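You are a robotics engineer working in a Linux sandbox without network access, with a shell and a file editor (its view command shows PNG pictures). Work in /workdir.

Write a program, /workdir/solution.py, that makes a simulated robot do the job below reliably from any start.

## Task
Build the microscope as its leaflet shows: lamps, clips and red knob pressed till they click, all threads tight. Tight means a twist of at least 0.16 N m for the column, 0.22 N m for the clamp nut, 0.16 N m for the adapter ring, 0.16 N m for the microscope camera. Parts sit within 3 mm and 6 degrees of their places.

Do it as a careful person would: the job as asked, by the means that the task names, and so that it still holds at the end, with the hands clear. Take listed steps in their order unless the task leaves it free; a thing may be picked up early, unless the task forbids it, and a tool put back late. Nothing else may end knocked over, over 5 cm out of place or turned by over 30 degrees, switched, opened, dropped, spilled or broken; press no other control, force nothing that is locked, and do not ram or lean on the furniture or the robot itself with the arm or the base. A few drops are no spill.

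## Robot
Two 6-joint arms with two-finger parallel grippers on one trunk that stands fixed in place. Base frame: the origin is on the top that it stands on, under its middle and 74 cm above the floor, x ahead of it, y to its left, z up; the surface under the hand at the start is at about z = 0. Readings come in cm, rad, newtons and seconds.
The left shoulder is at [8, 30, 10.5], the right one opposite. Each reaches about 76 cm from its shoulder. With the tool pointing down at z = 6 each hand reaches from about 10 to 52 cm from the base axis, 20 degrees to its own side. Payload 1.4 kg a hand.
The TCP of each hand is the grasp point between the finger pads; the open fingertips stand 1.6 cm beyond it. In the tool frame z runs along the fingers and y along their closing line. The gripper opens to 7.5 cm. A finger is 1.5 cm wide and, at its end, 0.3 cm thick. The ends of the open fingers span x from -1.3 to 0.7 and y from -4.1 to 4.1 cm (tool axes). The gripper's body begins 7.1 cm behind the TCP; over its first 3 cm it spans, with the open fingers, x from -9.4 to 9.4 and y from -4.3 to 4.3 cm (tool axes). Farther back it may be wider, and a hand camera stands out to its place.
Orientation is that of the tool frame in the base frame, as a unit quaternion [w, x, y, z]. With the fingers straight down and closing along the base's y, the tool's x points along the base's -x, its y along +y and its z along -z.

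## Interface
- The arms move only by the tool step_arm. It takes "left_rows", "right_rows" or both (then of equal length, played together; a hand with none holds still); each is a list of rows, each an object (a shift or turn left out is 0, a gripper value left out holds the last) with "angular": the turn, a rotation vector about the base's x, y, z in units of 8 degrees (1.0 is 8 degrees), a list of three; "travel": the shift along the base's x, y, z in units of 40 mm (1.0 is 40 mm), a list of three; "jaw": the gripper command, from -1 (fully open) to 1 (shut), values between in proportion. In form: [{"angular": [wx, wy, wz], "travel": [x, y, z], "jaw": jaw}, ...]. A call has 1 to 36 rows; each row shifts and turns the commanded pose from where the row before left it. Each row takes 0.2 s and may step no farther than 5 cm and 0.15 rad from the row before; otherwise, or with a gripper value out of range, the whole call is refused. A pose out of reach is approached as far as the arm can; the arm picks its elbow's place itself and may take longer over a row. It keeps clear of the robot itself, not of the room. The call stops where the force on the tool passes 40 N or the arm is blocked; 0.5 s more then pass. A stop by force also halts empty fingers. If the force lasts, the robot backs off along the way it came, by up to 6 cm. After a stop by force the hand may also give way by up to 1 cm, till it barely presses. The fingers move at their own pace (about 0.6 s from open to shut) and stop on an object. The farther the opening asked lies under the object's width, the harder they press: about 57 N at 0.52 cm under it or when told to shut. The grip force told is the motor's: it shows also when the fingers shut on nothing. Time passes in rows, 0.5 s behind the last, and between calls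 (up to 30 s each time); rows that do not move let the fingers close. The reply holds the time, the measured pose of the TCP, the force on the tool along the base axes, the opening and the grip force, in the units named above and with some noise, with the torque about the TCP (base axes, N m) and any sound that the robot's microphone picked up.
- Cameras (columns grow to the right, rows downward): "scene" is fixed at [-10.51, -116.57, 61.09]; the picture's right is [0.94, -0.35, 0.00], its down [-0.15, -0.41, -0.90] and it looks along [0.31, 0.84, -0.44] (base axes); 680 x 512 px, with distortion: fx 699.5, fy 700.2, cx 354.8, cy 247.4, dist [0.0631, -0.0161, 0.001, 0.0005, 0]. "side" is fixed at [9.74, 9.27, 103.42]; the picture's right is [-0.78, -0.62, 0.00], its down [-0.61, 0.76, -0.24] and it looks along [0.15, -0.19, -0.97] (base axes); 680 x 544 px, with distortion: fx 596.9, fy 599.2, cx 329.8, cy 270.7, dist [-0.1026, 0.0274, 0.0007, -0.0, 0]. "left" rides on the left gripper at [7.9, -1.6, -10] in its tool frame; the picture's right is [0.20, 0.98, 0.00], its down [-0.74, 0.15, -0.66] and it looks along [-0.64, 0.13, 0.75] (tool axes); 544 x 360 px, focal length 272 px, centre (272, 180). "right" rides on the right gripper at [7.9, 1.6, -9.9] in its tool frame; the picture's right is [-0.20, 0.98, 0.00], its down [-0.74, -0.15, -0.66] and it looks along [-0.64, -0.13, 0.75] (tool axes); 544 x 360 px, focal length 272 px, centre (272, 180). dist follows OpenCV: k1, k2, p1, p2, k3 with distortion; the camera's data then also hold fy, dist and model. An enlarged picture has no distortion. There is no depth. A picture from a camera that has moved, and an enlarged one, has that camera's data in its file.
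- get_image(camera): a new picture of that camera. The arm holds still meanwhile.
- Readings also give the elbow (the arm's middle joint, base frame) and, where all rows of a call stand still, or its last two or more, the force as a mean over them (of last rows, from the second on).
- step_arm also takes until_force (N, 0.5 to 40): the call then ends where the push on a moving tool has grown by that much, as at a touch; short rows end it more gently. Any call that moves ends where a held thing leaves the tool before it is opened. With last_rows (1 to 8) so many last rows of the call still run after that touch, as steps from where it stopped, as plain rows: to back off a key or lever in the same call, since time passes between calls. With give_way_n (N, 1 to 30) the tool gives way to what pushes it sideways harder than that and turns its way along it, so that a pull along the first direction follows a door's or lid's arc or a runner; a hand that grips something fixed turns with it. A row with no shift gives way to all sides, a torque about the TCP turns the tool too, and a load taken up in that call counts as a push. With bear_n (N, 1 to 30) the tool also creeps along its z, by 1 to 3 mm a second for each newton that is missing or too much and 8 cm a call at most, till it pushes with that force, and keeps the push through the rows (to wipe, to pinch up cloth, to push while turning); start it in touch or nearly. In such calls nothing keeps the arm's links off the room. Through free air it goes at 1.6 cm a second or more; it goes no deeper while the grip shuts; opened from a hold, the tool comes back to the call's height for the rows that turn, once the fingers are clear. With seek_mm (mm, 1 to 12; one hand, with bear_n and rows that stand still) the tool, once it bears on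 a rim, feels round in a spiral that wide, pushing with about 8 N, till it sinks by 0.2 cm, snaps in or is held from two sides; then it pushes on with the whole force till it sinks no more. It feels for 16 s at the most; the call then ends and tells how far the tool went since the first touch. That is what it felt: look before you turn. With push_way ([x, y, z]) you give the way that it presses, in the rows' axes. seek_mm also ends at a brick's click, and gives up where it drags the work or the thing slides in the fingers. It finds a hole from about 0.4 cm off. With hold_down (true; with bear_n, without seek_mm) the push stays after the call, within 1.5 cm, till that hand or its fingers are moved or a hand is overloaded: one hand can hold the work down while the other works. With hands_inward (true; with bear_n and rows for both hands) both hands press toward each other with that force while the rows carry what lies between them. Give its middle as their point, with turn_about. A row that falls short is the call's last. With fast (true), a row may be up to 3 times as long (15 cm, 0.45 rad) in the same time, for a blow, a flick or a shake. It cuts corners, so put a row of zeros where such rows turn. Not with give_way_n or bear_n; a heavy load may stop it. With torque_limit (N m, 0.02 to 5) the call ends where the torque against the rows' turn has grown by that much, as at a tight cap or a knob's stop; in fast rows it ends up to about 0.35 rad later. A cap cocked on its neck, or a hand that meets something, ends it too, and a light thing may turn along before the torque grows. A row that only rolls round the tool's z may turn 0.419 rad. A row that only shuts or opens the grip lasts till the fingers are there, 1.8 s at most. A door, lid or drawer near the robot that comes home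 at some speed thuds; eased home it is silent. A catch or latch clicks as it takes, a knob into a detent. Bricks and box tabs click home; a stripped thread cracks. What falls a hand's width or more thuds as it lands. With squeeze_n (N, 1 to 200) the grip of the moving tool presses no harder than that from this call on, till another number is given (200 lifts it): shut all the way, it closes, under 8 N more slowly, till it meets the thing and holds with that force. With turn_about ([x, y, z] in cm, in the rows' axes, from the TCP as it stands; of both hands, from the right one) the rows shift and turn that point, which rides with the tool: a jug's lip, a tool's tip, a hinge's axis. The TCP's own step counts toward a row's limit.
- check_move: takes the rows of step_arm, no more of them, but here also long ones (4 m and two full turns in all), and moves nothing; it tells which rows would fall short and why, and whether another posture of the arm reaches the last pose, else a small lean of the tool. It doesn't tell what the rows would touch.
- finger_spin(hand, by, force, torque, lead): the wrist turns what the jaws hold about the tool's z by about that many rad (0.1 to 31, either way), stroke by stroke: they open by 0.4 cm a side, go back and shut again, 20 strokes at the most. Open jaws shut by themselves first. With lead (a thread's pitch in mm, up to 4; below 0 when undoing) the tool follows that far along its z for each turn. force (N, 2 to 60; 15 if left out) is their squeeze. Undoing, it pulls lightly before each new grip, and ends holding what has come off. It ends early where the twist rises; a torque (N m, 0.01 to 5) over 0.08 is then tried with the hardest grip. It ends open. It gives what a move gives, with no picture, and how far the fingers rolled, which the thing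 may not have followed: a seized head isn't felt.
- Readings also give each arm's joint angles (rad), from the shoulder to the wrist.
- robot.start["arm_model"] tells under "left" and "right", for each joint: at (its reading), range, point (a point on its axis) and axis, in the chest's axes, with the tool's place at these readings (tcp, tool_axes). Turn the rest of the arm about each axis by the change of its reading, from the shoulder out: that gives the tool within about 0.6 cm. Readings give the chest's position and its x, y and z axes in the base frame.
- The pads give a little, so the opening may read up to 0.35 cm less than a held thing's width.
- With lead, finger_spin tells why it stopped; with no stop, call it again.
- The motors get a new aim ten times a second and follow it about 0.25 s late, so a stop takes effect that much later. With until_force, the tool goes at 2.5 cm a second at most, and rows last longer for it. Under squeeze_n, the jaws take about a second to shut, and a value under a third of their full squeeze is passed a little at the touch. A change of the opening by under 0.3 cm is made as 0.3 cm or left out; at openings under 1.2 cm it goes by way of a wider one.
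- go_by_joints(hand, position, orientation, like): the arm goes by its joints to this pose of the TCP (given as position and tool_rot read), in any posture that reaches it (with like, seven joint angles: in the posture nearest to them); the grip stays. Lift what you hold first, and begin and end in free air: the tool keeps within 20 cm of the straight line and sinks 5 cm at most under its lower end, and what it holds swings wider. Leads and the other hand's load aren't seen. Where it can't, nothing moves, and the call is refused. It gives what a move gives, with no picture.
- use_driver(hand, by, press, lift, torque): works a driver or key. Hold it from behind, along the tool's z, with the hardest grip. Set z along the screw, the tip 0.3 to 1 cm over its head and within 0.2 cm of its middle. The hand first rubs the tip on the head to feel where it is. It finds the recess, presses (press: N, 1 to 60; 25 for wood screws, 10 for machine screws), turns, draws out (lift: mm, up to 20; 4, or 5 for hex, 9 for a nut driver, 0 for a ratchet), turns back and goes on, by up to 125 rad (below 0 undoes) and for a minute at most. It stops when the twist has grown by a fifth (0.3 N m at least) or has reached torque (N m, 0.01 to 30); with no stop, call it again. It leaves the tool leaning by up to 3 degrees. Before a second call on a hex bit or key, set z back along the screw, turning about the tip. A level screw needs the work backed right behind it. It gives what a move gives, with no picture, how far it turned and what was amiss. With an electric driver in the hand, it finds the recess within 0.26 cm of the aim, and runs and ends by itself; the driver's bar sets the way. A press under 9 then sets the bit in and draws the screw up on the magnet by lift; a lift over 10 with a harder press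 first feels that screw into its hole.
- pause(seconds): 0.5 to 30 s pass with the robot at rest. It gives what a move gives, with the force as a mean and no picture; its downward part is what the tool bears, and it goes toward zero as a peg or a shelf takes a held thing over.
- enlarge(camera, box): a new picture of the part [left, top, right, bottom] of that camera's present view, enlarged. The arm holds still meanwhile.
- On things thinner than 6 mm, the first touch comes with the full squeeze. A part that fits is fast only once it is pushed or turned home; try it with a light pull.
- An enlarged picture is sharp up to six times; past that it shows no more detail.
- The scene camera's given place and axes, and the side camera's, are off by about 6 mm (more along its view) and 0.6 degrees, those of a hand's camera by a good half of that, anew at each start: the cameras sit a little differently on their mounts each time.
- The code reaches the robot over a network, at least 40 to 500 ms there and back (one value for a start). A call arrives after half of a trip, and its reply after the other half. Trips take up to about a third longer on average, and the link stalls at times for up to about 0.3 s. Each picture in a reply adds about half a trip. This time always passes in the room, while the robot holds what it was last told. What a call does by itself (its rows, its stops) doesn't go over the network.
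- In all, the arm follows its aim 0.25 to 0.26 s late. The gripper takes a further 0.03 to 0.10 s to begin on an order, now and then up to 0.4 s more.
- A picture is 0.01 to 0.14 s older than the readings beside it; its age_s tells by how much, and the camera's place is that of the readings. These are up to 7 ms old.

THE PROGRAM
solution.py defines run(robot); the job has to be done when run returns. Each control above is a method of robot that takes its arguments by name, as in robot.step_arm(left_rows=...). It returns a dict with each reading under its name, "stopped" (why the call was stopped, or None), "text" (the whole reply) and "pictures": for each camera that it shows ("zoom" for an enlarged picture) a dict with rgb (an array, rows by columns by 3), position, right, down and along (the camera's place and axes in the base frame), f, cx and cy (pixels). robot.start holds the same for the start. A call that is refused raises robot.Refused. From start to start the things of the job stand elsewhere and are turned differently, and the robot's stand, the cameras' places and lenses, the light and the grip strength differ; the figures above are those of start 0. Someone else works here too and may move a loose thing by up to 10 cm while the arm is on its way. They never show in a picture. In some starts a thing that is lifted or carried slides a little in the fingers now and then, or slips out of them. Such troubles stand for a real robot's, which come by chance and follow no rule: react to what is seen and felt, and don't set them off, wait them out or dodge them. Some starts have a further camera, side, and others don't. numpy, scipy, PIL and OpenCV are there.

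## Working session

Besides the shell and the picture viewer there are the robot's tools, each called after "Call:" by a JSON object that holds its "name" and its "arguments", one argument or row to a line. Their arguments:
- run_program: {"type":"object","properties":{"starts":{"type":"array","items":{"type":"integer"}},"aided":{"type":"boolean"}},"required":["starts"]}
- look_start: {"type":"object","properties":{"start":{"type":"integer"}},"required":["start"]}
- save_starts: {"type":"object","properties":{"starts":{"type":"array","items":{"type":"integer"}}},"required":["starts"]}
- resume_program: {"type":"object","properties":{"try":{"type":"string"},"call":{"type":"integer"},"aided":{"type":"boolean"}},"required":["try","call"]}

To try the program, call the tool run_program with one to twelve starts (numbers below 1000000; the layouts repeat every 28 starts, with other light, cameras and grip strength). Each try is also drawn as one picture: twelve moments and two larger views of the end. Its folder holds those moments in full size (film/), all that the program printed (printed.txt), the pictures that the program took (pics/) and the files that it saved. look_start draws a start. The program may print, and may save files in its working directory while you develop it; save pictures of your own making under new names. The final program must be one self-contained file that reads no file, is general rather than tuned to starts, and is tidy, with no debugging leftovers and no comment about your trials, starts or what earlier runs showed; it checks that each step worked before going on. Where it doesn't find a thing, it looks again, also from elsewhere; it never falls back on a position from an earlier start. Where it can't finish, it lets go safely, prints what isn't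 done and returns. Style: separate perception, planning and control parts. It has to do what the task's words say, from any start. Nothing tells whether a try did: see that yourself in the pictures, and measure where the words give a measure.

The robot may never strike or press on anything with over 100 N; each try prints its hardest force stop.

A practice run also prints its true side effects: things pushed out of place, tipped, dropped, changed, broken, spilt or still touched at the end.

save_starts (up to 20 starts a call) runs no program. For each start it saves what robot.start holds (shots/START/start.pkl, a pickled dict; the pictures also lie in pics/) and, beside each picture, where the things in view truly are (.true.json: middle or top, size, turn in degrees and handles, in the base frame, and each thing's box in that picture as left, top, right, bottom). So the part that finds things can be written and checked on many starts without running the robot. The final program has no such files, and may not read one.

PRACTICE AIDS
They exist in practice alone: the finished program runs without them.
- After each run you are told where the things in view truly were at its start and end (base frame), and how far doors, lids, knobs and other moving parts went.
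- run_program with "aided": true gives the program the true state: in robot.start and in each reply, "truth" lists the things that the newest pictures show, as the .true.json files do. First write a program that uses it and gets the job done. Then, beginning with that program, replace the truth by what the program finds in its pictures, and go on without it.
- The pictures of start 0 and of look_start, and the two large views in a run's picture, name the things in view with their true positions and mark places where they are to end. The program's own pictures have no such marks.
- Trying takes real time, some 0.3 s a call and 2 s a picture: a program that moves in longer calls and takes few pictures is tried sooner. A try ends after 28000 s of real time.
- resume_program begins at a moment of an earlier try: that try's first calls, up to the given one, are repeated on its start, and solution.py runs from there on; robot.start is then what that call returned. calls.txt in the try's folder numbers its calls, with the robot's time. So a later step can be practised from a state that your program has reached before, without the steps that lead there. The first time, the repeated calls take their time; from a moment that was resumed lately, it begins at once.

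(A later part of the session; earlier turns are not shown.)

```bash
cd /workdir && cat src/f_find.py src/g_plan.py
```

```text
from e_belief import *

# =====================================================================================
# Perception, part 3: searching a picture for a thing whose place is not known.
# =====================================================================================

PICTURE, FOCAL = np.array([544, 360]), 272.4
WORK_AREA = ((9.0, 53.0), (-58.0, 37.0))


class Paint:
    """Spots on a shape and round it, with the colour that the shape has there."""

    def __init__(self, view, shape, place, around=(), most=14):
        eye, middle = view.camera[:3, 3], apply(place, shape.middle)
        corners = view.project(apply(place, shape.skin(1.0)))
        low, high = corners.min(0), corners.max(0)
        step = np.sqrt(np.prod(high - low)) / 36
        grid = np.stack(np.meshgrid(*[np.arange(a - 6 * step, b + 6 * step, step) for a, b in zip(low, high)]), -1)
        rays = view.rays(grid.reshape(-1, 2))
        length, which, colour = cast([(shape, place), *around], eye, rays)
        tone = np.log(colour + 25).astype(np.float32)
        picture, own, near = tone.reshape(*grid.shape[:2], 3), (which == 0).reshape(grid.shape[:2]), np.ones((3, 3), np.uint8)
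        even = (cv2.dilate(picture, near) - cv2.erode(picture, near)).max(2) < 0.3
        inner = np.flatnonzero(cv2.erode(np.uint8(own), near) & even)
        apart = cv2.distanceTransform(np.uint8(~own), cv2.DIST_L2, 3).ravel()
        outer = np.flatnonzero((apart > 2.5) & (apart < 4.5) & (which < 0))
        hue = np.round((tone[inner, 0] - tone[inner, 2]) / 0.8) + 5 * (colour[inner].max(1) < 90)
        groups = sorted([inner[hue == h] for h in np.unique(hue)], key=len, reverse=True)
        groups = [g for g in groups if len(g) > 0.03 * len(inner)]
        random = np.random.default_rng(0)
        groups = [random.permutation(g)[:most if i == 0 else most // 3] for i, g in enumerate(groups)]
        groups.append(random.permutation(outer)[:most // 2])
        spots = np.concatenate(groups)
        depth = np.where(which[spots] == 0, length[spots], np.linalg.norm(middle - eye))
        self.points = apply(inv(place), eye + depth[:, None] * rays[spots])
        self.group = np.repeat(np.arange(len(groups)), [len(g) for g in groups])
        self.tone, self.around = tone[spots], self.group == len(groups) - 1
        self.tone[self.around] = np.median(tone[groups[0]], axis=0)

    def agreement(self, view, pixels, free):
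        """How well, from 0 to 1, the picture has these colours at the pixels (..., spot, 2) that are free."""
        miss = view.sample(pixels) - self.tone
        light = miss.mean(-1)
        hue = ((miss - light[..., None]) ** 2).sum(-1) / (0.17 + 0.3 * self.tone.std(1)) ** 2
        like = np.exp(-0.5 * (hue + (np.maximum(np.abs(light + 0.05) - 0.3, 0) / 0.2) ** 2))
        shares = [((like * free)[..., self.group == g].sum(-1) + 0.25) / (free[..., self.group == g].sum(-1) + 0.5)
                  for g in range(self.group.max() + 1)]
        merit = shares[0] * (1 - 0.5 * shares[-1])
        for share in shares[1:-1] if self.around.any() else ():
            merit = merit * (0.5 + 0.5 * share)
        return merit


def free_map(view, things):
    """A coarse picture that is 1 where no thing is in the way."""
    grid = np.stack(np.meshgrid(*[np.arange(2, n, 4) for n in view.size]), -1)
    free = cast(things, view.camera[:3, 3], view.rays(grid.reshape(-1, 2)))[1] < 0
    return cv2.erode(np.uint8(free.reshape(grid.shape[:2])), np.ones((2, 2)))


def is_free(view, free, pixels):
    cells = np.clip((pixels + 0.5) * free.shape[::-1] / view.size, 0, np.subtract(free.shape[::-1], 1)).astype(int)
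    return view.inside(pixels, 1) & (free[cells[..., 1], cells[..., 0]] > 0)


def scan(view, shape, rests, area, free, most=3):
    """The likeliest places of a shape in a view; rests are the poses that it may have over a point of the table."""
    eye = view.camera[:3, 3]
    step = max(0.1 * shape.reach, 0.18)
    spots = np.stack(np.meshgrid(*[np.arange(*span, step) for span in area], [0.0]), -1).reshape(-1, 3)
    lifted = spots + EZ * apply(rests[0], shape.middle)[2]
    spots = spots[is_free(view, free, view.project(lifted)) & (unit(eye - lifted)[:, 2] > 0.35)]
    if not len(spots):
        return []
    centre = spots[np.linalg.norm(spots - np.median(spots, axis=0), axis=1).argmin()]
    small = view.reduced(int(np.clip(0.9 * step / view.pixel_size(centre), 1, 6)))
    rests = [shifted(rest, -apply(rest, shape.middle) * (1, 1, 0)) for rest in rests]
    hopes = []
    for index, rest in enumerate(rests):
        if index % 6 == 0:
            paint = Paint(view, shape, shifted(rests[min(index + 3, len(rests) - 1)], centre))
        pixels = small.project(apply(rest, paint.points) + spots[:, None])
        shown = is_free(small, free, pixels)
        merit = paint.agreement(small, pixels, shown) * np.minimum(shown.mean(1) / 0.7, 1) ** 2
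        hopes += [(merit[i], index, spots[i]) for i in np.argsort(-merit)[:600] if merit[i] > 0.15]
    bunches = {}
    for merit, index, spot in sorted(hopes, key=lambda hope: -hope[0])[:1200]:
        bunches.setdefault((index // 6, *np.round(spot[:2] / 7)), []).append((merit, shifted(rests[index], spot)))
    peaks = []
    for bunch in list(bunches.values())[:12]:
        outline = Outline(small, shape, bunch[0][1], most=80)
        if len(outline.points) >= 12:
            pixels = small.project(np.array([apply(place, outline.points) for _, place in bunch]))
            merits = outline.response(pixels).mean(1) * np.sqrt([merit for merit, _ in bunch])
            peaks.append((merits.max(), bunch[merits.argmax()][1]))
    best = []
    for merit, place in sorted(peaks, key=lambda peak: -peak[0]):
        if all(gap(place, other)[0] > 1.0 or gap(place, other)[1] > 0.4 for _, other in best):
            best.append((merit, place))
    return [place for merit, place in best[:most] if merit > 0.6 * best[0][0]]


def in_plane(place, shift, yaw, height=0.02, tilt=0.15):
    """Covariance of a thing that stands on something level."""
    turn = carry(pose(turn=place[:3, :3].T))
    return turn @ spread((shift, shift, height), (tilt, tilt, yaw)) @ turn.T


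def likeness(fit, shape, around=()):
    """How much, from 0 to 1, a fit looks like the thing itself."""
    if fit.count < 20:
        return 0.0
    view, paint = fit.view, Paint(fit.view, shape, fit.place, [*around, *fit.view.hidden_by], 45)
    pixels = view.project(apply(fit.place, paint.points))
    skin = apply(fit.place, shape.skin(1.0))
    skin = skin[thinned(len(skin), 150)]
    shown = view.inside(view.project(skin)).mean() * share_seen(view.camera[:3, 3], skin, [*around, *view.hidden_by])
    return (fit.share * np.sqrt(paint.agreement(view, pixels, view.inside(pixels)))
            * min(1, shown / (0.6 if shape.reach > 10 else 0.8)))


class Eyes:
    """Takes pictures with the hands' cameras and keeps the belief in step with them."""

    def __init__(self, robot, belief):
        self.robot, self.belief, self.hints = robot, belief, {}

    def view(self, picture, hand):
        belief = self.belief
        return View(picture, hand, belief.place(hand + " eye"), belief.hand_things(hand) + belief.arm_things(OTHER[hand]))

    def picture(self, hand):
        return self.view(self.robot.get_image(camera=hand)["pictures"][hand], hand)

    def close_up(self, hand, points, margin=1.0):
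        """An enlarged picture round some points."""
        local = apply(inv(self.belief.place(hand + " eye")), points)
        pixels = PICTURE / 2 + FOCAL * local[:, :2] / np.maximum(local[:, 2:], 1)
        size = np.ptp(pixels, axis=0) + 2 * margin * FOCAL / max(local[:, 2].min(), 5)
        size = PICTURE * np.clip((size / PICTURE).max(), 1 / 5, 1)
        if size[0] > 0.8 * PICTURE[0]:
            return self.picture(hand)
        corner = np.clip((pixels.min(0) + pixels.max(0) - size) / 2, 0, PICTURE - size)
        reply = self.robot.enlarge(camera=hand, box=[int(a) for a in (*corner, *(corner + size))])
        return self.view(reply["pictures"]["zoom"], hand)

    def fit(self, view, name, shape=None, **options):
        belief, eye = self.belief, view.hand + " eye"
        view.camera = belief.place(eye)
        view.hidden_by = belief.hand_things(view.hand) + belief.arm_things(OTHER[view.hand])
        if name.endswith("fingers"):
            view.hidden_by = view.hidden_by[1:]
        return Fit(view, shape or shape_of(name), belief.place(name), belief.doubt(name, eye),
                   belief.things([name]), **options)

    def accept(self, name, fit):
        view = fit.view
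        self.belief.fuse(name, view.hand + " eye", inv(view.camera) @ fit.place, fit.information, fit.pull)

    def measure(self, view, name, least=0.62):
        """Fit a known thing in a view and take the result in if it is sound."""
        fit = self.fit(view, name)
        fit.sound = fit.count >= 25 and fit.share >= least and fit.surprise < 5.5
        if fit.sound:
            self.accept(name, fit)
        return fit

    def measure_fingers(self, view):
        name, opening = view.hand + " fingers", self.belief.opening[view.hand]
        fit = self.fit(view, name, fingers_shape(round(opening, 2)), rim_only=True)
        if fit.share > 0.75 and fit.surprise < 5.5:
            self.accept(name, fit)

    def measure_all(self, view):
        """Fit the known things that a view shows fairly large, the surest first."""
        belief = self.belief
        shown = [name for name in belief.names()
                 if view.inside(view.project(apply(belief.place(name), shape_of(name).middle)), -20)
                 and shape_of(name).reach > 12 * view.pixel_size(belief.place(name)[:3, 3])]
        return {name: self.measure(view, name, 0.7) for name in sorted(shown, key=lambda n: -shape_of(n).reach)}

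    def search(self, view, name, rests=None, area=WORK_AREA, sure=0.62):
        """Look for a thing anywhere in a view; an unsure sighting is kept as a hint."""
        belief, eye = self.belief, view.hand + " eye"
        shape = SHAPES["full tray"] if name == "tray" else shape_of(name)
        if rests is None:
            middle, wide = ON_TABLE[name]
            rests = [upright(0, 0, 0, yaw * DEG) for yaw in np.arange(middle - wide, middle + wide + 1, 6)]
        view.camera, others = belief.place(eye), belief.things([name])
        trials = []
        for place in scan(view, shape, rests, area, free_map(view, view.hidden_by + others)):
            belief.put(name, place, in_plane(place, 0.1 * shape.reach + 0.2, 4))
            if not any(other.distance(at, apply(place, shape.skin(1.0)), 0) < -0.35 for other, at in others):
                fit = self.fit(view, name, shape)
                trials.append((likeness(fit, shape, others), fit))
            belief.forget(name)
        merit, fit = max(trials, key=lambda trial: trial[0], default=(0, None))
        if merit > max(0.3, self.hints.get(name, (0,))[0]):
            self.hints[name] = merit, apply(fit.place, shape.middle)
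        if merit < sure:
            return False
        place = min(rests, key=lambda rest: gap(rest, fit.place)[1])
        place = shifted(turned(place, EZ * rotvec(fit.place @ inv(place))[2], place[:3, 3]), fit.place[:3, 3] * (1, 1, 0))
        belief.put(name, place, in_plane(place, 5, 8))
        self.accept(name, fit)
        self.hints.pop(name, None)
        if name == "tray":
            for part, local in ON_TRAY.items():
                belief.put(part, local, spread((0.15, 0.15, 0.03), 2.5 if "lamp" in part else (0.5, 0.5, 2.5)), "tray")
        return True
from f_find import *

# =====================================================================================
# Planning, part 1: clearance, paths and viewpoints.  Joints and poses are the true ones.
# =====================================================================================

JOINT_LEVER = np.array([42.0, 42.0, 34.0, 22.0, 18.0, 10.0])
JOINT_MARGIN = 0.05


class Trouble(Exception):
    """A step that did not come off."""


@lru_cache(1)
def keep_out():
    """Points that fence off the robot's mast, the leaflets at the back and the bench to the left."""
    up, along = np.mgrid[0:30:0.9, -34:60:0.9].reshape(2, -1)
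    leaflets = np.c_[np.where(along < 34, 51.0, 47.0) + 0.6 * up, along, up][(along < 15) | (along > 34)]
    others = Shape(box((13, 60), (37, 62), (0, 3.5), BLACK), box((50.5, 60), (14, 37), (0, 5), BLACK),
                   rod(5.0, (0, 8), BLACK), rod(2.8, (8, 60), BLACK))
    return np.vstack([leaflets, others.skin(0.9)])


class Body:
    """Balls that stand for a hand and what it holds, bunched for a quick first test."""

    def __init__(self, points, radii):
        self.points, self.radii = points, np.broadcast_to(radii, len(points))
        self.bunch = np.unique(np.floor(points / 4), axis=0, return_inverse=True)[1].ravel()
        members = [self.bunch == i for i in range(self.bunch.max() + 1)]
        self.middles = np.array([points[m].mean(0) for m in members])
        self.reaches = np.array([(np.linalg.norm(points[m] - middle, axis=1) + self.radii[m]).max()
                                 for m, middle in zip(members, self.middles)])

    def holding(self, shape, place):
        skin = apply(place, shape.skin(0.5))
        return Body(np.vstack([self.points, skin]), np.r_[self.radii, np.full(len(skin), 0.05)])


@lru_cache(64)
def hand_body(hand, opening):
    fingers = fingers_shape(opening)
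    tips, roots = fingers.skin(0.4), fingers.skin(0.9)
    groups = [(tips[tips[:, 2] > -1.0], 0.03), (roots[roots[:, 2] <= -1.0], 0.15),
              (palm_shape(opening).skin(1.3), 0.3), (camera_shape(hand).skin(1.0), 0.2)]
    return Body(np.vstack([p for p, _ in groups]), np.concatenate([np.full(len(p), r) for p, r in groups]))


def segment_distance(points, a, b):
    s = np.clip((points - a) @ (b - a) / ((b - a) @ (b - a)), 0, 1)
    return np.linalg.norm(points - a - s[:, None] * (b - a), axis=1)


class Room:
    """All that one arm has to keep clear of."""

    def __init__(self, belief, hand, leave_out=(), extra=(), other_arm=True, swept=(), apart=1.5):
        self.belief, self.hand = belief, hand
        things = belief.things([*leave_out, *belief.held(hand)])
        points = [keep_out(), *[apply(place, shape.skin(0.3 if shape.reach < 11 else 0.4)) for shape, place in things],
                  *[apply(place, shape.skin(0.9)) for shape, place in extra]]
        self.trees = [(cKDTree(np.vstack(points), balanced_tree=False, compact_nodes=False), 0.0)]
        if other_arm:
            points = [apply(place, shape.skin(1.3)) for shape, place in [*belief.arm_things(OTHER[hand]), *swept]]
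            self.trees.append((cKDTree(np.vstack(points), balanced_tree=False, compact_nodes=False), apart))

    def body(self, opening=None):
        """The hand as it is now, with what it holds."""
        belief = self.belief
        body = hand_body(self.hand, round(belief.opening[self.hand] if opening is None else opening, 1))
        for name in belief.held(self.hand):
            body = body.holding(shape_of(name), inv(belief.place(self.hand)) @ belief.place(name))
        return body

    def reach(self, tool, margin=JOINT_MARGIN):
        """Joints for a tool pose, or None where the arm doesn't get there with some joint travel to spare."""
        q = joints_for(self.hand, tool)
        if joint_room(q) < 0 or joint_room(self.belief.errors[self.hand].read_joints(q)) < margin:
            return None
        return q

    def clearance(self, q, body, limit=3.0):
        tool, joints, _ = chain(self.hand, q)
        middles, points = apply(tool, body.middles), apply(tool, body.points)
        own = np.minimum(segment_distance(middles, joints[0], joints[1]) - 4.6,
                         segment_distance(middles, joints[1], joints[2]) - 3.8) - 0.6 * body.reaches
        links = np.vstack([np.linspace(joints[1], joints[2], 8)[2:], np.linspace(joints[2], joints[3], 9)[1:], joints[4]])
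        lens = apply(tool, camera_stalk(self.hand)[1:])
        least = min(limit, own.min(), segment_distance(lens, joints[2], joints[3])[0] - 4.6, (points[:, 2] - body.radii).min())
        for tree, apart in self.trees:
            def distances(spots, radii):
                return tree.query(spots, distance_upper_bound=max(least + apart, 0) + np.max(radii))[0] - radii - apart

            near = (distances(middles, body.reaches) < least)[body.bunch]
            least = min(least, distances(links, LINK_RADIUS).min())
            if near.any():
                least = min(least, distances(points[near], body.radii[near]).min())
        return least

    def sweep(self, a, b, body):
        """How far any point of the hand goes, about, between two postures."""
        corners = body.middles[thinned(len(body.middles), 12)]
        tracks = np.array([apply(chain(self.hand, q)[0], corners) for q in np.linspace(a, b, 3)])
        return np.linalg.norm(np.diff(tracks, axis=0), axis=2).sum(0).max() * 1.1 + 1e-3

    def path(self, start, goal, body):
        """Postures from start to goal between which the arm can go straight by its joints."""
        ends = [(q, self.clearance(q, body) - 0.15) for q in (start, goal)]
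        random = np.random.default_rng(0)
        for wanted, count in ((2.2, 50), (1.8, 150), (1.0, 400)):
            def spare(q):
                need = min(wanted, *[c + 0.1 * np.linalg.norm((q - end) * JOINT_LEVER) for end, c in ends])
                return self.clearance(q, body, wanted + 2.5) - need

            def passable(a, b):
                length, s = self.sweep(a, b, body), 0.0
                while s < 1:
                    room = spare(a + s * (b - a))
                    if room < 0:
                        return False
                    s += (room + 0.25 * wanted) / length
                return True

            if passable(start, goal):
                return [start, goal]
            nodes = [start, goal] + [q for q in self.waypoints(start, goal, count, random) if spare(q) > 0.2]
            lengths = np.linalg.norm((np.array(nodes)[:, None] - nodes) * JOINT_LEVER, axis=2) ** 1.15 + 2
            checked = set()
            for _ in range(2 * count):
                before = dijkstra(lengths, indices=1, return_predecessors=True)[1]
                route = [0]
                while route[-1] != 1 and route[-1] >= 0:
                    route.append(before[route[-1]])
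                if route[-1] < 0:
                    break
                for i, j in zip(route, route[1:]):
                    if (i, j) not in checked and not passable(nodes[i], nodes[j]):
                        lengths[i, j] = lengths[j, i] = 0
                        break
                    checked.add((i, j))
                else:
                    return [nodes[i] for i in route]
        raise Trouble(f"no free path for the {self.hand} arm")

    def waypoints(self, start, goal, count, random):
        """Postures to route through: the ends raised or drawn back, and random ones round the direct way."""
        found = []
        for q in (start, goal):
            tool = chain(self.hand, q)[0]
            found += [self.reach(shifted(tool, far * way)) for far in (2.5, 6) for way in (EZ, -tool[:3, 2])]
        for _ in range(count):
            s, wide = np.clip(random.uniform(-0.3, 1.3), 0, 1), random.uniform(0.1, 1)
            q = start + s * (goal - start) + wide * random.normal((0, -0.25, -0.1, -0.1, 0, 0), (0.2, 0.3, 0.3, 0.3, 0.25, 0.3))
            found.append(np.clip(q, JOINT_LOW + 0.12, JOINT_HIGH - 0.12))
        return [q for q in found if q is not None and knuckle_out(self.hand, q) > 7]


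def knuckle_out(hand, q):
    _, joints, axes = chain(hand, q)
    return (joints[4] - joints[0]) @ np.cross(axes[1], EZ)


def effort(a, b):
    return np.linalg.norm((a - b) * JOINT_LEVER)


def viewpoint(room, points, distance, dislike, things=(), tried=()):
    """A posture from which the hand's camera sees some points; dislike rates directions from them to the eye."""
    belief, hand, target = room.belief, room.hand, np.mean(points, axis=0)
    now, mount, body = belief.errors[hand].true_joints(), belief.local[hand + " eye"], room.body()
    options = []
    for heading in np.arange(0, 360, 15) * DEG:
        for lean in np.arange(-50, 71, 10) * DEG:
            turn = tool_turn(heading, lean)
            for column in (0, -0.55, 0.55):
                ray = unit((column, -0.3, 1))
                way = -turn @ mount[:3, :3] @ ray
                rating = dislike(way) + sum(3 * max(0, way @ old - 0.8) / 0.2 for old in tried)
                for far in (0.85, 1, 1.2, 1.5, 1.9) if rating < 9 else ():
                    q = joints_for(hand, pose(target - turn @ apply(mount, ray * far * distance), turn))
                    if joint_room(q) > 0.12:
                        options.append((rating + 2 * abs(far - 1) + abs(column) + effort(q, now) / 60, q))
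    best, least = None, np.inf
    for cost, q in sorted(options, key=lambda option: option[0]):
        if cost >= least:
            break
        if knuckle_out(hand, q) > 8 and room.clearance(q, body) > 2.0:
            cost += 4 * (1 - share_seen(apply(chain(hand, q)[0], mount[:3, 3]), np.array(points), things))
            if cost < least:
                best, least = q, cost
    if best is None:
        raise Trouble(f"no viewpoint for the {hand} camera")
    return best
```

```bash
cd /workdir && cat src/h_grasp.py src/i_control.py
```

```text
from g_plan import *

# =====================================================================================
# Planning, part 2: where each part belongs, and how to hold it on its way there.
# =====================================================================================

PAD = np.array([(x, 0, z) for x in np.arange(-2.5, 0.6, 0.1) for z in np.arange(-0.8, 1.45, 0.1)
                if x > -0.57 - 0.86 * (1.44 - z)])
LEANS = np.arange(-35, 91, 7) * DEG


class Grip:
    """Two opposite faces of a part: their distance, the heights they span, and the fingertips' height.

    Flat faces are met with the hand heading along them; round ones (along is None) from any side."""

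    def __init__(self, width, span, tip, at=(0, 0), along=None, leeway=0, cost=0.0):
        self.width, self.span, self.tip, self.at, self.cost = width, span, tip, at, cost
        self.opening, self.ajar = min(width + 1.3, OPEN), min(width + 0.9, OPEN)
        self.headings = DEG * (np.arange(0, 360, 12) if along is None else
                               np.add.outer((along, along + 180), np.arange(-leeway, leeway + 1, 12)).ravel())

    def tool(self, heading, lean):
        """The tool's pose in the part's frame."""
        turn = tool_turn(heading, lean)
        pad = PAD @ turn.T
        height = pad[:, 2] - pad[:, 2].min() + self.tip
        middle = pad[(height >= self.span[0]) & (height <= self.span[1])].mean(0)
        return pose((*(self.at - middle[:2]), self.tip - pad[:, 2].min()), turn)


class Part:
    """joint tells how the part is joined to its host, seat is its pose on that, and depth its way from first touch
    to there.  slide is how much of that way it may go by itself, and lift how far it has to rise out of its holder."""

    def __init__(self, joint, host, seat, depth, grips, slide=0.0, lift=0.0, any_yaw=True):
        self.joint, self.host, self.seat, self.depth, self.grips = joint, host, upright(*seat), depth, grips
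        self.slide, self.lift, self.any_yaw = slide, lift, any_yaw


COLUMN_TOP = 22.56


def on_column(z, grips, joint="loose", **options):
    return Part(joint, "base", (*COLUMN_AT, z), COLUMN_TOP - z, grips, **options)


PARTS = {
    "knob": Part("click", "base", (*KNOB_AT, 2.28), 1.04, [Grip(2.22, (0, 1.55), 0.4)]),
    "plate": Part("loose", "base", (*STAGE_AT, 2.0), 0.3, [Grip(5.98, (0, 0.56), -0.1)], slide=0.5, lift=0.3),
    **{f"clip {i + 1}": Part("click", "base", (*at, 2.87), 0.7, [Grip(1.14, (0.2, 1.15), 0.42, along=90, leeway=48)],
                             lift=0.7, any_yaw=False) for i, at in enumerate(CLIPS_AT)},
    **{f"lamp {i + 1}": Part("click", "base", (*at, 3.19), 1.0, [Grip(1.5, (0, 2.3), 0.95)], lift=1.0, any_yaw=False)
       for i, at in enumerate(LAMPS_AT)},
    "column": Part("thread", "base", (*COLUMN_AT, 2.58), 1.47,
                   [Grip(2.0, (5, 18), z, cost=0.01 * z) for z in (7, 10, 13, 15.5)], lift=2.0),
    "collar": on_column(7.55, [Grip(3.56, (0, 1.18), 0.25)], slide=11),
    "lamp bracket": on_column(8.73, [Grip(2.0, (0, 1.12), 0.25, (0, y), 90) for y in (-3.0, -4.2, -5.2)]
                              + [Grip(3.4, (0, 1.96), 0.25), Grip(6.6, (0, 0.95), 0.2, (0, -ARM_LENGTH), cost=0.5)],
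                              slide=10, any_yaw=False),
    "spacer": on_column(10.69, [Grip(3.0, (0, 4.47), z) for z in (1.2, 2.6)], slide=8),
    "ring light": Part("loose", "lamp bracket", (0, -ARM_LENGTH, 0.28), 0.67, [Grip(5.6, (0, 2.19), 0.95)]),
    "focus arm": on_column(15.16, [Grip(3.6, (0, 3.96), z) for z in (0.8, 2.0)]
                           + [Grip(5.2, (0, 2.96), 0.8, (0, -ARM_LENGTH), cost=0.5)], slide=3, any_yaw=False),
    "screen bracket": on_column(19.12, [Grip(2.3, (0, 1.76), 0.25, (x, 0), 0) for x in (5, 7.5)]
                                + [Grip(3.4, (0, 1.56), 0.25)], any_yaw=False),
    "washer": on_column(20.85, [Grip(3.0, (0, 0.28), -0.3)], slide=0.6, lift=0.5),
    "nut": on_column(21.13, [Grip(3.6, (0.8, 2.1), 0.5)], "thread"),
    "lens": Part("loose", "focus arm", (0, -ARM_LENGTH, -3.01), 5.97, [Grip(3.42, (6.5, 8.89), 6.75)]),
    "adapter": Part("thread", "lens", (0, 0, 8.89), 0.57, [Grip(3.6, (0, 1.78), 0.25)]),
    "camera": Part("thread", "adapter", (0, 0, 1.78), 0.57,
                   [Grip(4.64, (0.95, 4.18), z, along=a) for a in (0, 90) for z in (1.2, 2.2)]),
    "monitor": Part("loose", "screen bracket", (9.47, 0, 0.66), 1.1,
                    [Grip(1.4, (0, 7.15), z, (x, 0), 0) for x in (-3.5, 0, 3.5) for z in (3.5, 5.0)], lift=1.5, any_yaw=False),
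}


def seat_of(belief, name, z=0.0, yaw=0.0):
    return belief.place(PARTS[name].host) @ PARTS[name].seat @ upright(0, 0, z, yaw)


def least_clearance(room, tools, body, limit=1.0):
    """The least clearance over some tool poses; -1 if one is out of reach."""
    postures = [room.reach(tool) for tool in tools]
    if any(q is None for q in postures):
        return -1.0
    least = limit
    for q in postures:
        least = min(least, room.clearance(q, body, limit))
        if least < 0:
            break
    return least


def way_out(room, tool, body, length=4.5):
    """The pose at the end of the freest straight way out from a tool pose, or None."""
    here, back = least_clearance(room, [tool], body), -tool[:3, 2]
    best, most = None, 0.0
    for far in (length, 0.6 * length, 1.6 * length):
        for way in (back, EZ, unit(back + EZ), unit(back * (1, 1, 0)), unit(back * (1, 1, 0.3))):
            tools = [shifted(tool, s * way) for s in np.linspace(0, far, 2 + int(far / 0.8))[1:]]
            end = least_clearance(room, tools[-1:], body, 1.6) if way.any() else -1
            if end > most + 0.1 and least_clearance(room, tools, body) > min(here - 0.08, 0.35):
                best, most = tools[-1], end
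        if most > 1.2:
            break
    return best if most > 0.5 else None


class Putting:
    """How a held part is brought home: its yaw on the seat, how far it slides by itself, and a cost."""

    def __init__(self, room, name, grip, hold, yaw):
        part, self.yaw, self.cost = PARTS[name], yaw, np.inf
        self.tool = seat_of(room.belief, name, 0, yaw) @ hold
        shut, ajar = (hand_body(room.hand, round(min(grip.width + more, OPEN), 1)) for more in (0, 0.9))
        clear = least_clearance(room, [shifted(self.tool, EZ * (part.depth + 1.0))], shut)
        heights = np.linspace(part.depth, 0, 2 + int(part.depth / 0.8)) if part.slide > 1 else (part.depth, part.slide)
        self.slide = np.inf
        for height in heights if clear > 0.15 else ():
            here = least_clearance(room, [shifted(self.tool, EZ * height)], ajar)
            if here < (0.5 if height > part.slide > 1 or self.slide <= part.slide else 0.03):
                break
            self.slide, clear = height, min(clear, here)
        if self.slide <= part.slide:
            room_left = min(joint_room(room.reach(shifted(self.tool, EZ * z))) for z in (self.slide, part.depth + 1.0))
            self.cost = tight_cost(clear) + 0.15 * self.slide + 4 * max(0, 0.2 - room_left)
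            if part.joint == "click":
                self.cost += 8 * np.linalg.norm(weight_torques(room.hand, room.reach(self.tool))[3:])


def tight_cost(clearance):
    return 0.25 / (clearance + 0.1)


def puttings(room, name, grip, hold):
    """The ways to put a part home that is held so (the tool's pose in its frame), the best first."""
    yaws = np.arange(0, 360, 12) * DEG if PARTS[name].any_yaw else [0.0]
    return sorted([p for p in (Putting(room, name, grip, hold, yaw) for yaw in yaws) if p.cost < np.inf],
                  key=lambda p: p.cost)


class Taking:
    def __init__(self, hand, grip, heading, lean, cost):
        self.hand, self.grip, self.heading, self.lean, self.cost = hand, grip, heading, lean, cost
        self.hold = grip.tool(heading, lean)


def takings(belief, name, hands=tuple(SIDE)):
    """The ways to take a part so that it can be put home, the best first."""
    part, place, found = PARTS[name], belief.place(name), []
    for hand in hands:
        room, later = Room(belief, hand, other_arm=False), Room(belief, hand, [name], other_arm=False)
        for grip in part.grips:
            body = hand_body(hand, round(grip.opening, 1))
            for lean in LEANS:
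                onward = None
                for heading in grip.headings:
                    hold = grip.tool(heading, lean)
                    tools = [place @ hold, shifted(place @ hold, EZ * (part.lift + 1.5))]
                    clear = least_clearance(room, tools[:1], body, 0.6) if room.reach(tools[1]) is not None else -1
                    if clear < 0.1:
                        continue
                    if onward is None or not part.any_yaw:
                        onward = puttings(later, name, grip, hold)
                    if onward:
                        cost = (tight_cost(clear) + onward[0].cost + grip.cost + 0.5 * abs(lean - 20 * DEG)
                                + 4 * max(0, 0.2 - joint_room(room.reach(tools[1])))
                                + 0.1 * np.abs(room.reach(tools[0])[4:] - (np.pi / 2, 0)).sum())
                        found.append(Taking(hand, grip, heading, lean, cost))
    return sorted(found, key=lambda taking: taking.cost)


def free_turn(room, seat, hold, body):
    """The longest clockwise turn that a hand can make round a seat: the yaw where it begins, and its length."""
    yaws = -np.arange(0, 360, 6) * DEG
    tools = [seat @ upright(0, 0, 0, yaw) @ hold for yaw in yaws]
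    free = [room.reach(tool, 0.1) is not None and least_clearance(room, [tool], body) > 0.5 for tool in tools]
    runs = [next((n for n in range(len(yaws)) if not free[(i + n) % len(yaws)]), len(yaws)) for i in range(len(yaws))]
    return yaws[np.argmax(runs)], (max(runs) - 1) * 6 * DEG
from h_grasp import *

# =====================================================================================
# Control: the arms' moves.  Poses are true ones and are turned into readings here.
# =====================================================================================

STIFFNESS = np.array([80.0, 80.0, 80.0, 10.0, 10.0, 10.0])


def row(a, b):
    return {"travel": ((b[:3, 3] - a[:3, 3]) / 4).tolist(),
            "angular": (rotvec(b[:3, :3] @ a[:3, :3].T) / (8 * DEG)).tolist()}


def in_steps(poses, step, turn):
    """The poses, filled in so that each lies within a step and a turn of the one before."""
    fine = poses[:1]
    for a, b in zip(poses, poses[1:]):
        distance, angle = gap(a, b)
        count = int(max(distance / step, angle / min(turn, 0.145))) + 1
        fine += [blend(a, b, (i + 1) / count) for i in range(count)]
    return fine


class Arm:
    """The joints are springs: aim is the pose that they pull toward, trim makes up for their friction."""

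    def __init__(self, robot, belief, hand):
        self.robot, self.belief, self.hand, self.error = robot, belief, hand, belief.errors[hand]
        self.reply, self.sounds = None, ""
        self.read(robot.start)
        self.aim, self.trim = self.reading, np.zeros(6)

    def read(self, reply):
        self.reply = reply
        self.sounds += " ".join(line for line in reply["text"].splitlines() if line.startswith("heard"))
        for hand in SIDE:
            if hand + "_joint angles" in reply:
                self.belief.read_joints(hand, np.delete(reply[hand + "_joint angles"], 2))
                self.belief.opening[hand] = float(np.clip(reply[hand + "_finger_gap"], 0, OPEN))

    @property
    def joints(self):
        return self.error.true_joints()

    @property
    def tool(self):
        return self.belief.place(self.hand)

    @property
    def reading(self):
        return chain(self.hand, self.error.q)[0]

    @property
    def force(self):
        return np.array(self.reply.get(self.hand + "_mean force", self.reply[self.hand + "_ft_force"]))

    def aim_for(self, q, push=0.0):
        """The aim that brings the arm to a posture and has it push straight down there (N)."""
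        q = self.error.read_joints(q) + self.trim + push * weight_torques(self.hand, q) / STIFFNESS
        return chain(self.hand, np.clip(q, JOINT_LOW + 0.005, JOINT_HIGH - 0.005))[0]

    def send(self, aims, step=4.8, turn=0.145, rest=0, **options):
        """Lead the aim through some poses; tells why the arm was stopped, or None."""
        aims = in_steps([self.aim, *aims], step, turn)
        aims += aims[-1:] * rest
        for first in range(0, len(aims) - 1, 36):
            some = aims[first:first + 37]
            rows = [row(a, b) for a, b in zip(some, some[1:])]
            self.read(self.robot.step_arm(**{self.hand + "_rows": rows}, **options))
            self.aim = some[-1]
            if self.reply["stopped"]:
                self.aim, self.trim = self.reading, np.zeros(6)
                return self.reply["stopped"]
            short = re.search(r"out of reach.*?row (\d+): (.*?); short by ([\d.]+) cm and ([\d.]+) rad", self.reply["text"])
            if short:
                last, asked = some[int(short[1]) - 1:int(short[1]) + 1]
                distance, angle = gap(last, asked)
                self.aim = blend(asked, last, min(1, (float(short[3]) + 20 * float(short[4])) / (distance + 20 * angle + 1e-6)))
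                return short[2]
        return None

    def follow(self, path, room, body):
        """Go along a path of postures, slowly where there is little room."""
        aims, pace, self.trim = [], 0.8, np.zeros(6)
        for a, b in zip(path, path[1:]):
            length, s = room.sweep(a, b, body), 0.0
            turn = sum(gap(*[chain(self.hand, a + t * (b - a))[0] for t in ts])[1] for ts in ((0, 0.5), (0.5, 1)))
            while s < 1:
                clear = room.clearance(a + s * (b - a), body, 4.0)
                pace = np.clip(min(pace + 1.0, 0.7 + 0.9 * clear, 1.0 + 0.6 * (1 - s) * length), 0.8, 4.0)
                s = min(1.0, s + min(pace / length, 0.12 / (turn + 1e-6)))
                aims.append(self.aim_for(a + s * (b - a)))
        return self.send(aims)

    def go(self, goal, room):
        """Go to a posture by a free path."""
        body = room.body()
        stopped = self.follow(room.path(self.joints, goal, body), room, body)
        if stopped:
            raise Trouble(f"the {self.hand} arm was stopped on its way: {stopped}")

    def posture(self, tool):
        q = joints_for(self.hand, tool)
        if q is None:
            raise Trouble(f"out of the {self.hand} arm's reach")
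        return q

    def line(self, *tools, step=1.0, push=0.0, **options):
        """Go straight through some tool poses."""
        return self.send([self.aim_for(self.posture(tool), push) for tool in tools], step, 0.08 * step, **options)

    def correct(self, tool, gain=0.9):
        """Aim beyond a pose by as much as friction has kept the arm from it."""
        self.trim = joints_for(self.hand, self.aim) - self.error.q
        self.trim = np.clip(self.trim - (1 - gain) * (self.posture(tool) - self.joints), -0.025, 0.025)
        return self.line(tool, step=0.7)

    def settle(self, tool, within=0.1, tries=3):
        self.line(tool, step=0.7)
        for _ in range(tries):
            distance, angle = gap(self.tool, tool)
            if distance > within or angle > 0.8 * DEG:
                self.correct(tool)

    def bear(self, q, start, end):
        """Raise or lower the downward push that the arm makes in a posture."""
        pushes = np.linspace(start, end, 2 + int(abs(end - start) / 2.5))[1:]
        return self.send([self.aim_for(q, push) for push in pushes], rest=3)

    def jaws(self, command, **options):
        self.read(self.robot.step_arm(**{self.hand + "_rows": [{"jaw": float(np.clip(command, -1, 1))}]}, **options))
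        if self.reply["stopped"]:
            self.aim, self.trim = self.reading, np.zeros(6)
        return self.belief.opening[self.hand]

    def open(self, opening):
        if abs(opening - self.belief.opening[self.hand]) > 0.15:
            self.jaws(1 - 2 * opening / OPEN)

    def shut(self, force=200):
        return self.jaws(1.0, squeeze_n=force)
```

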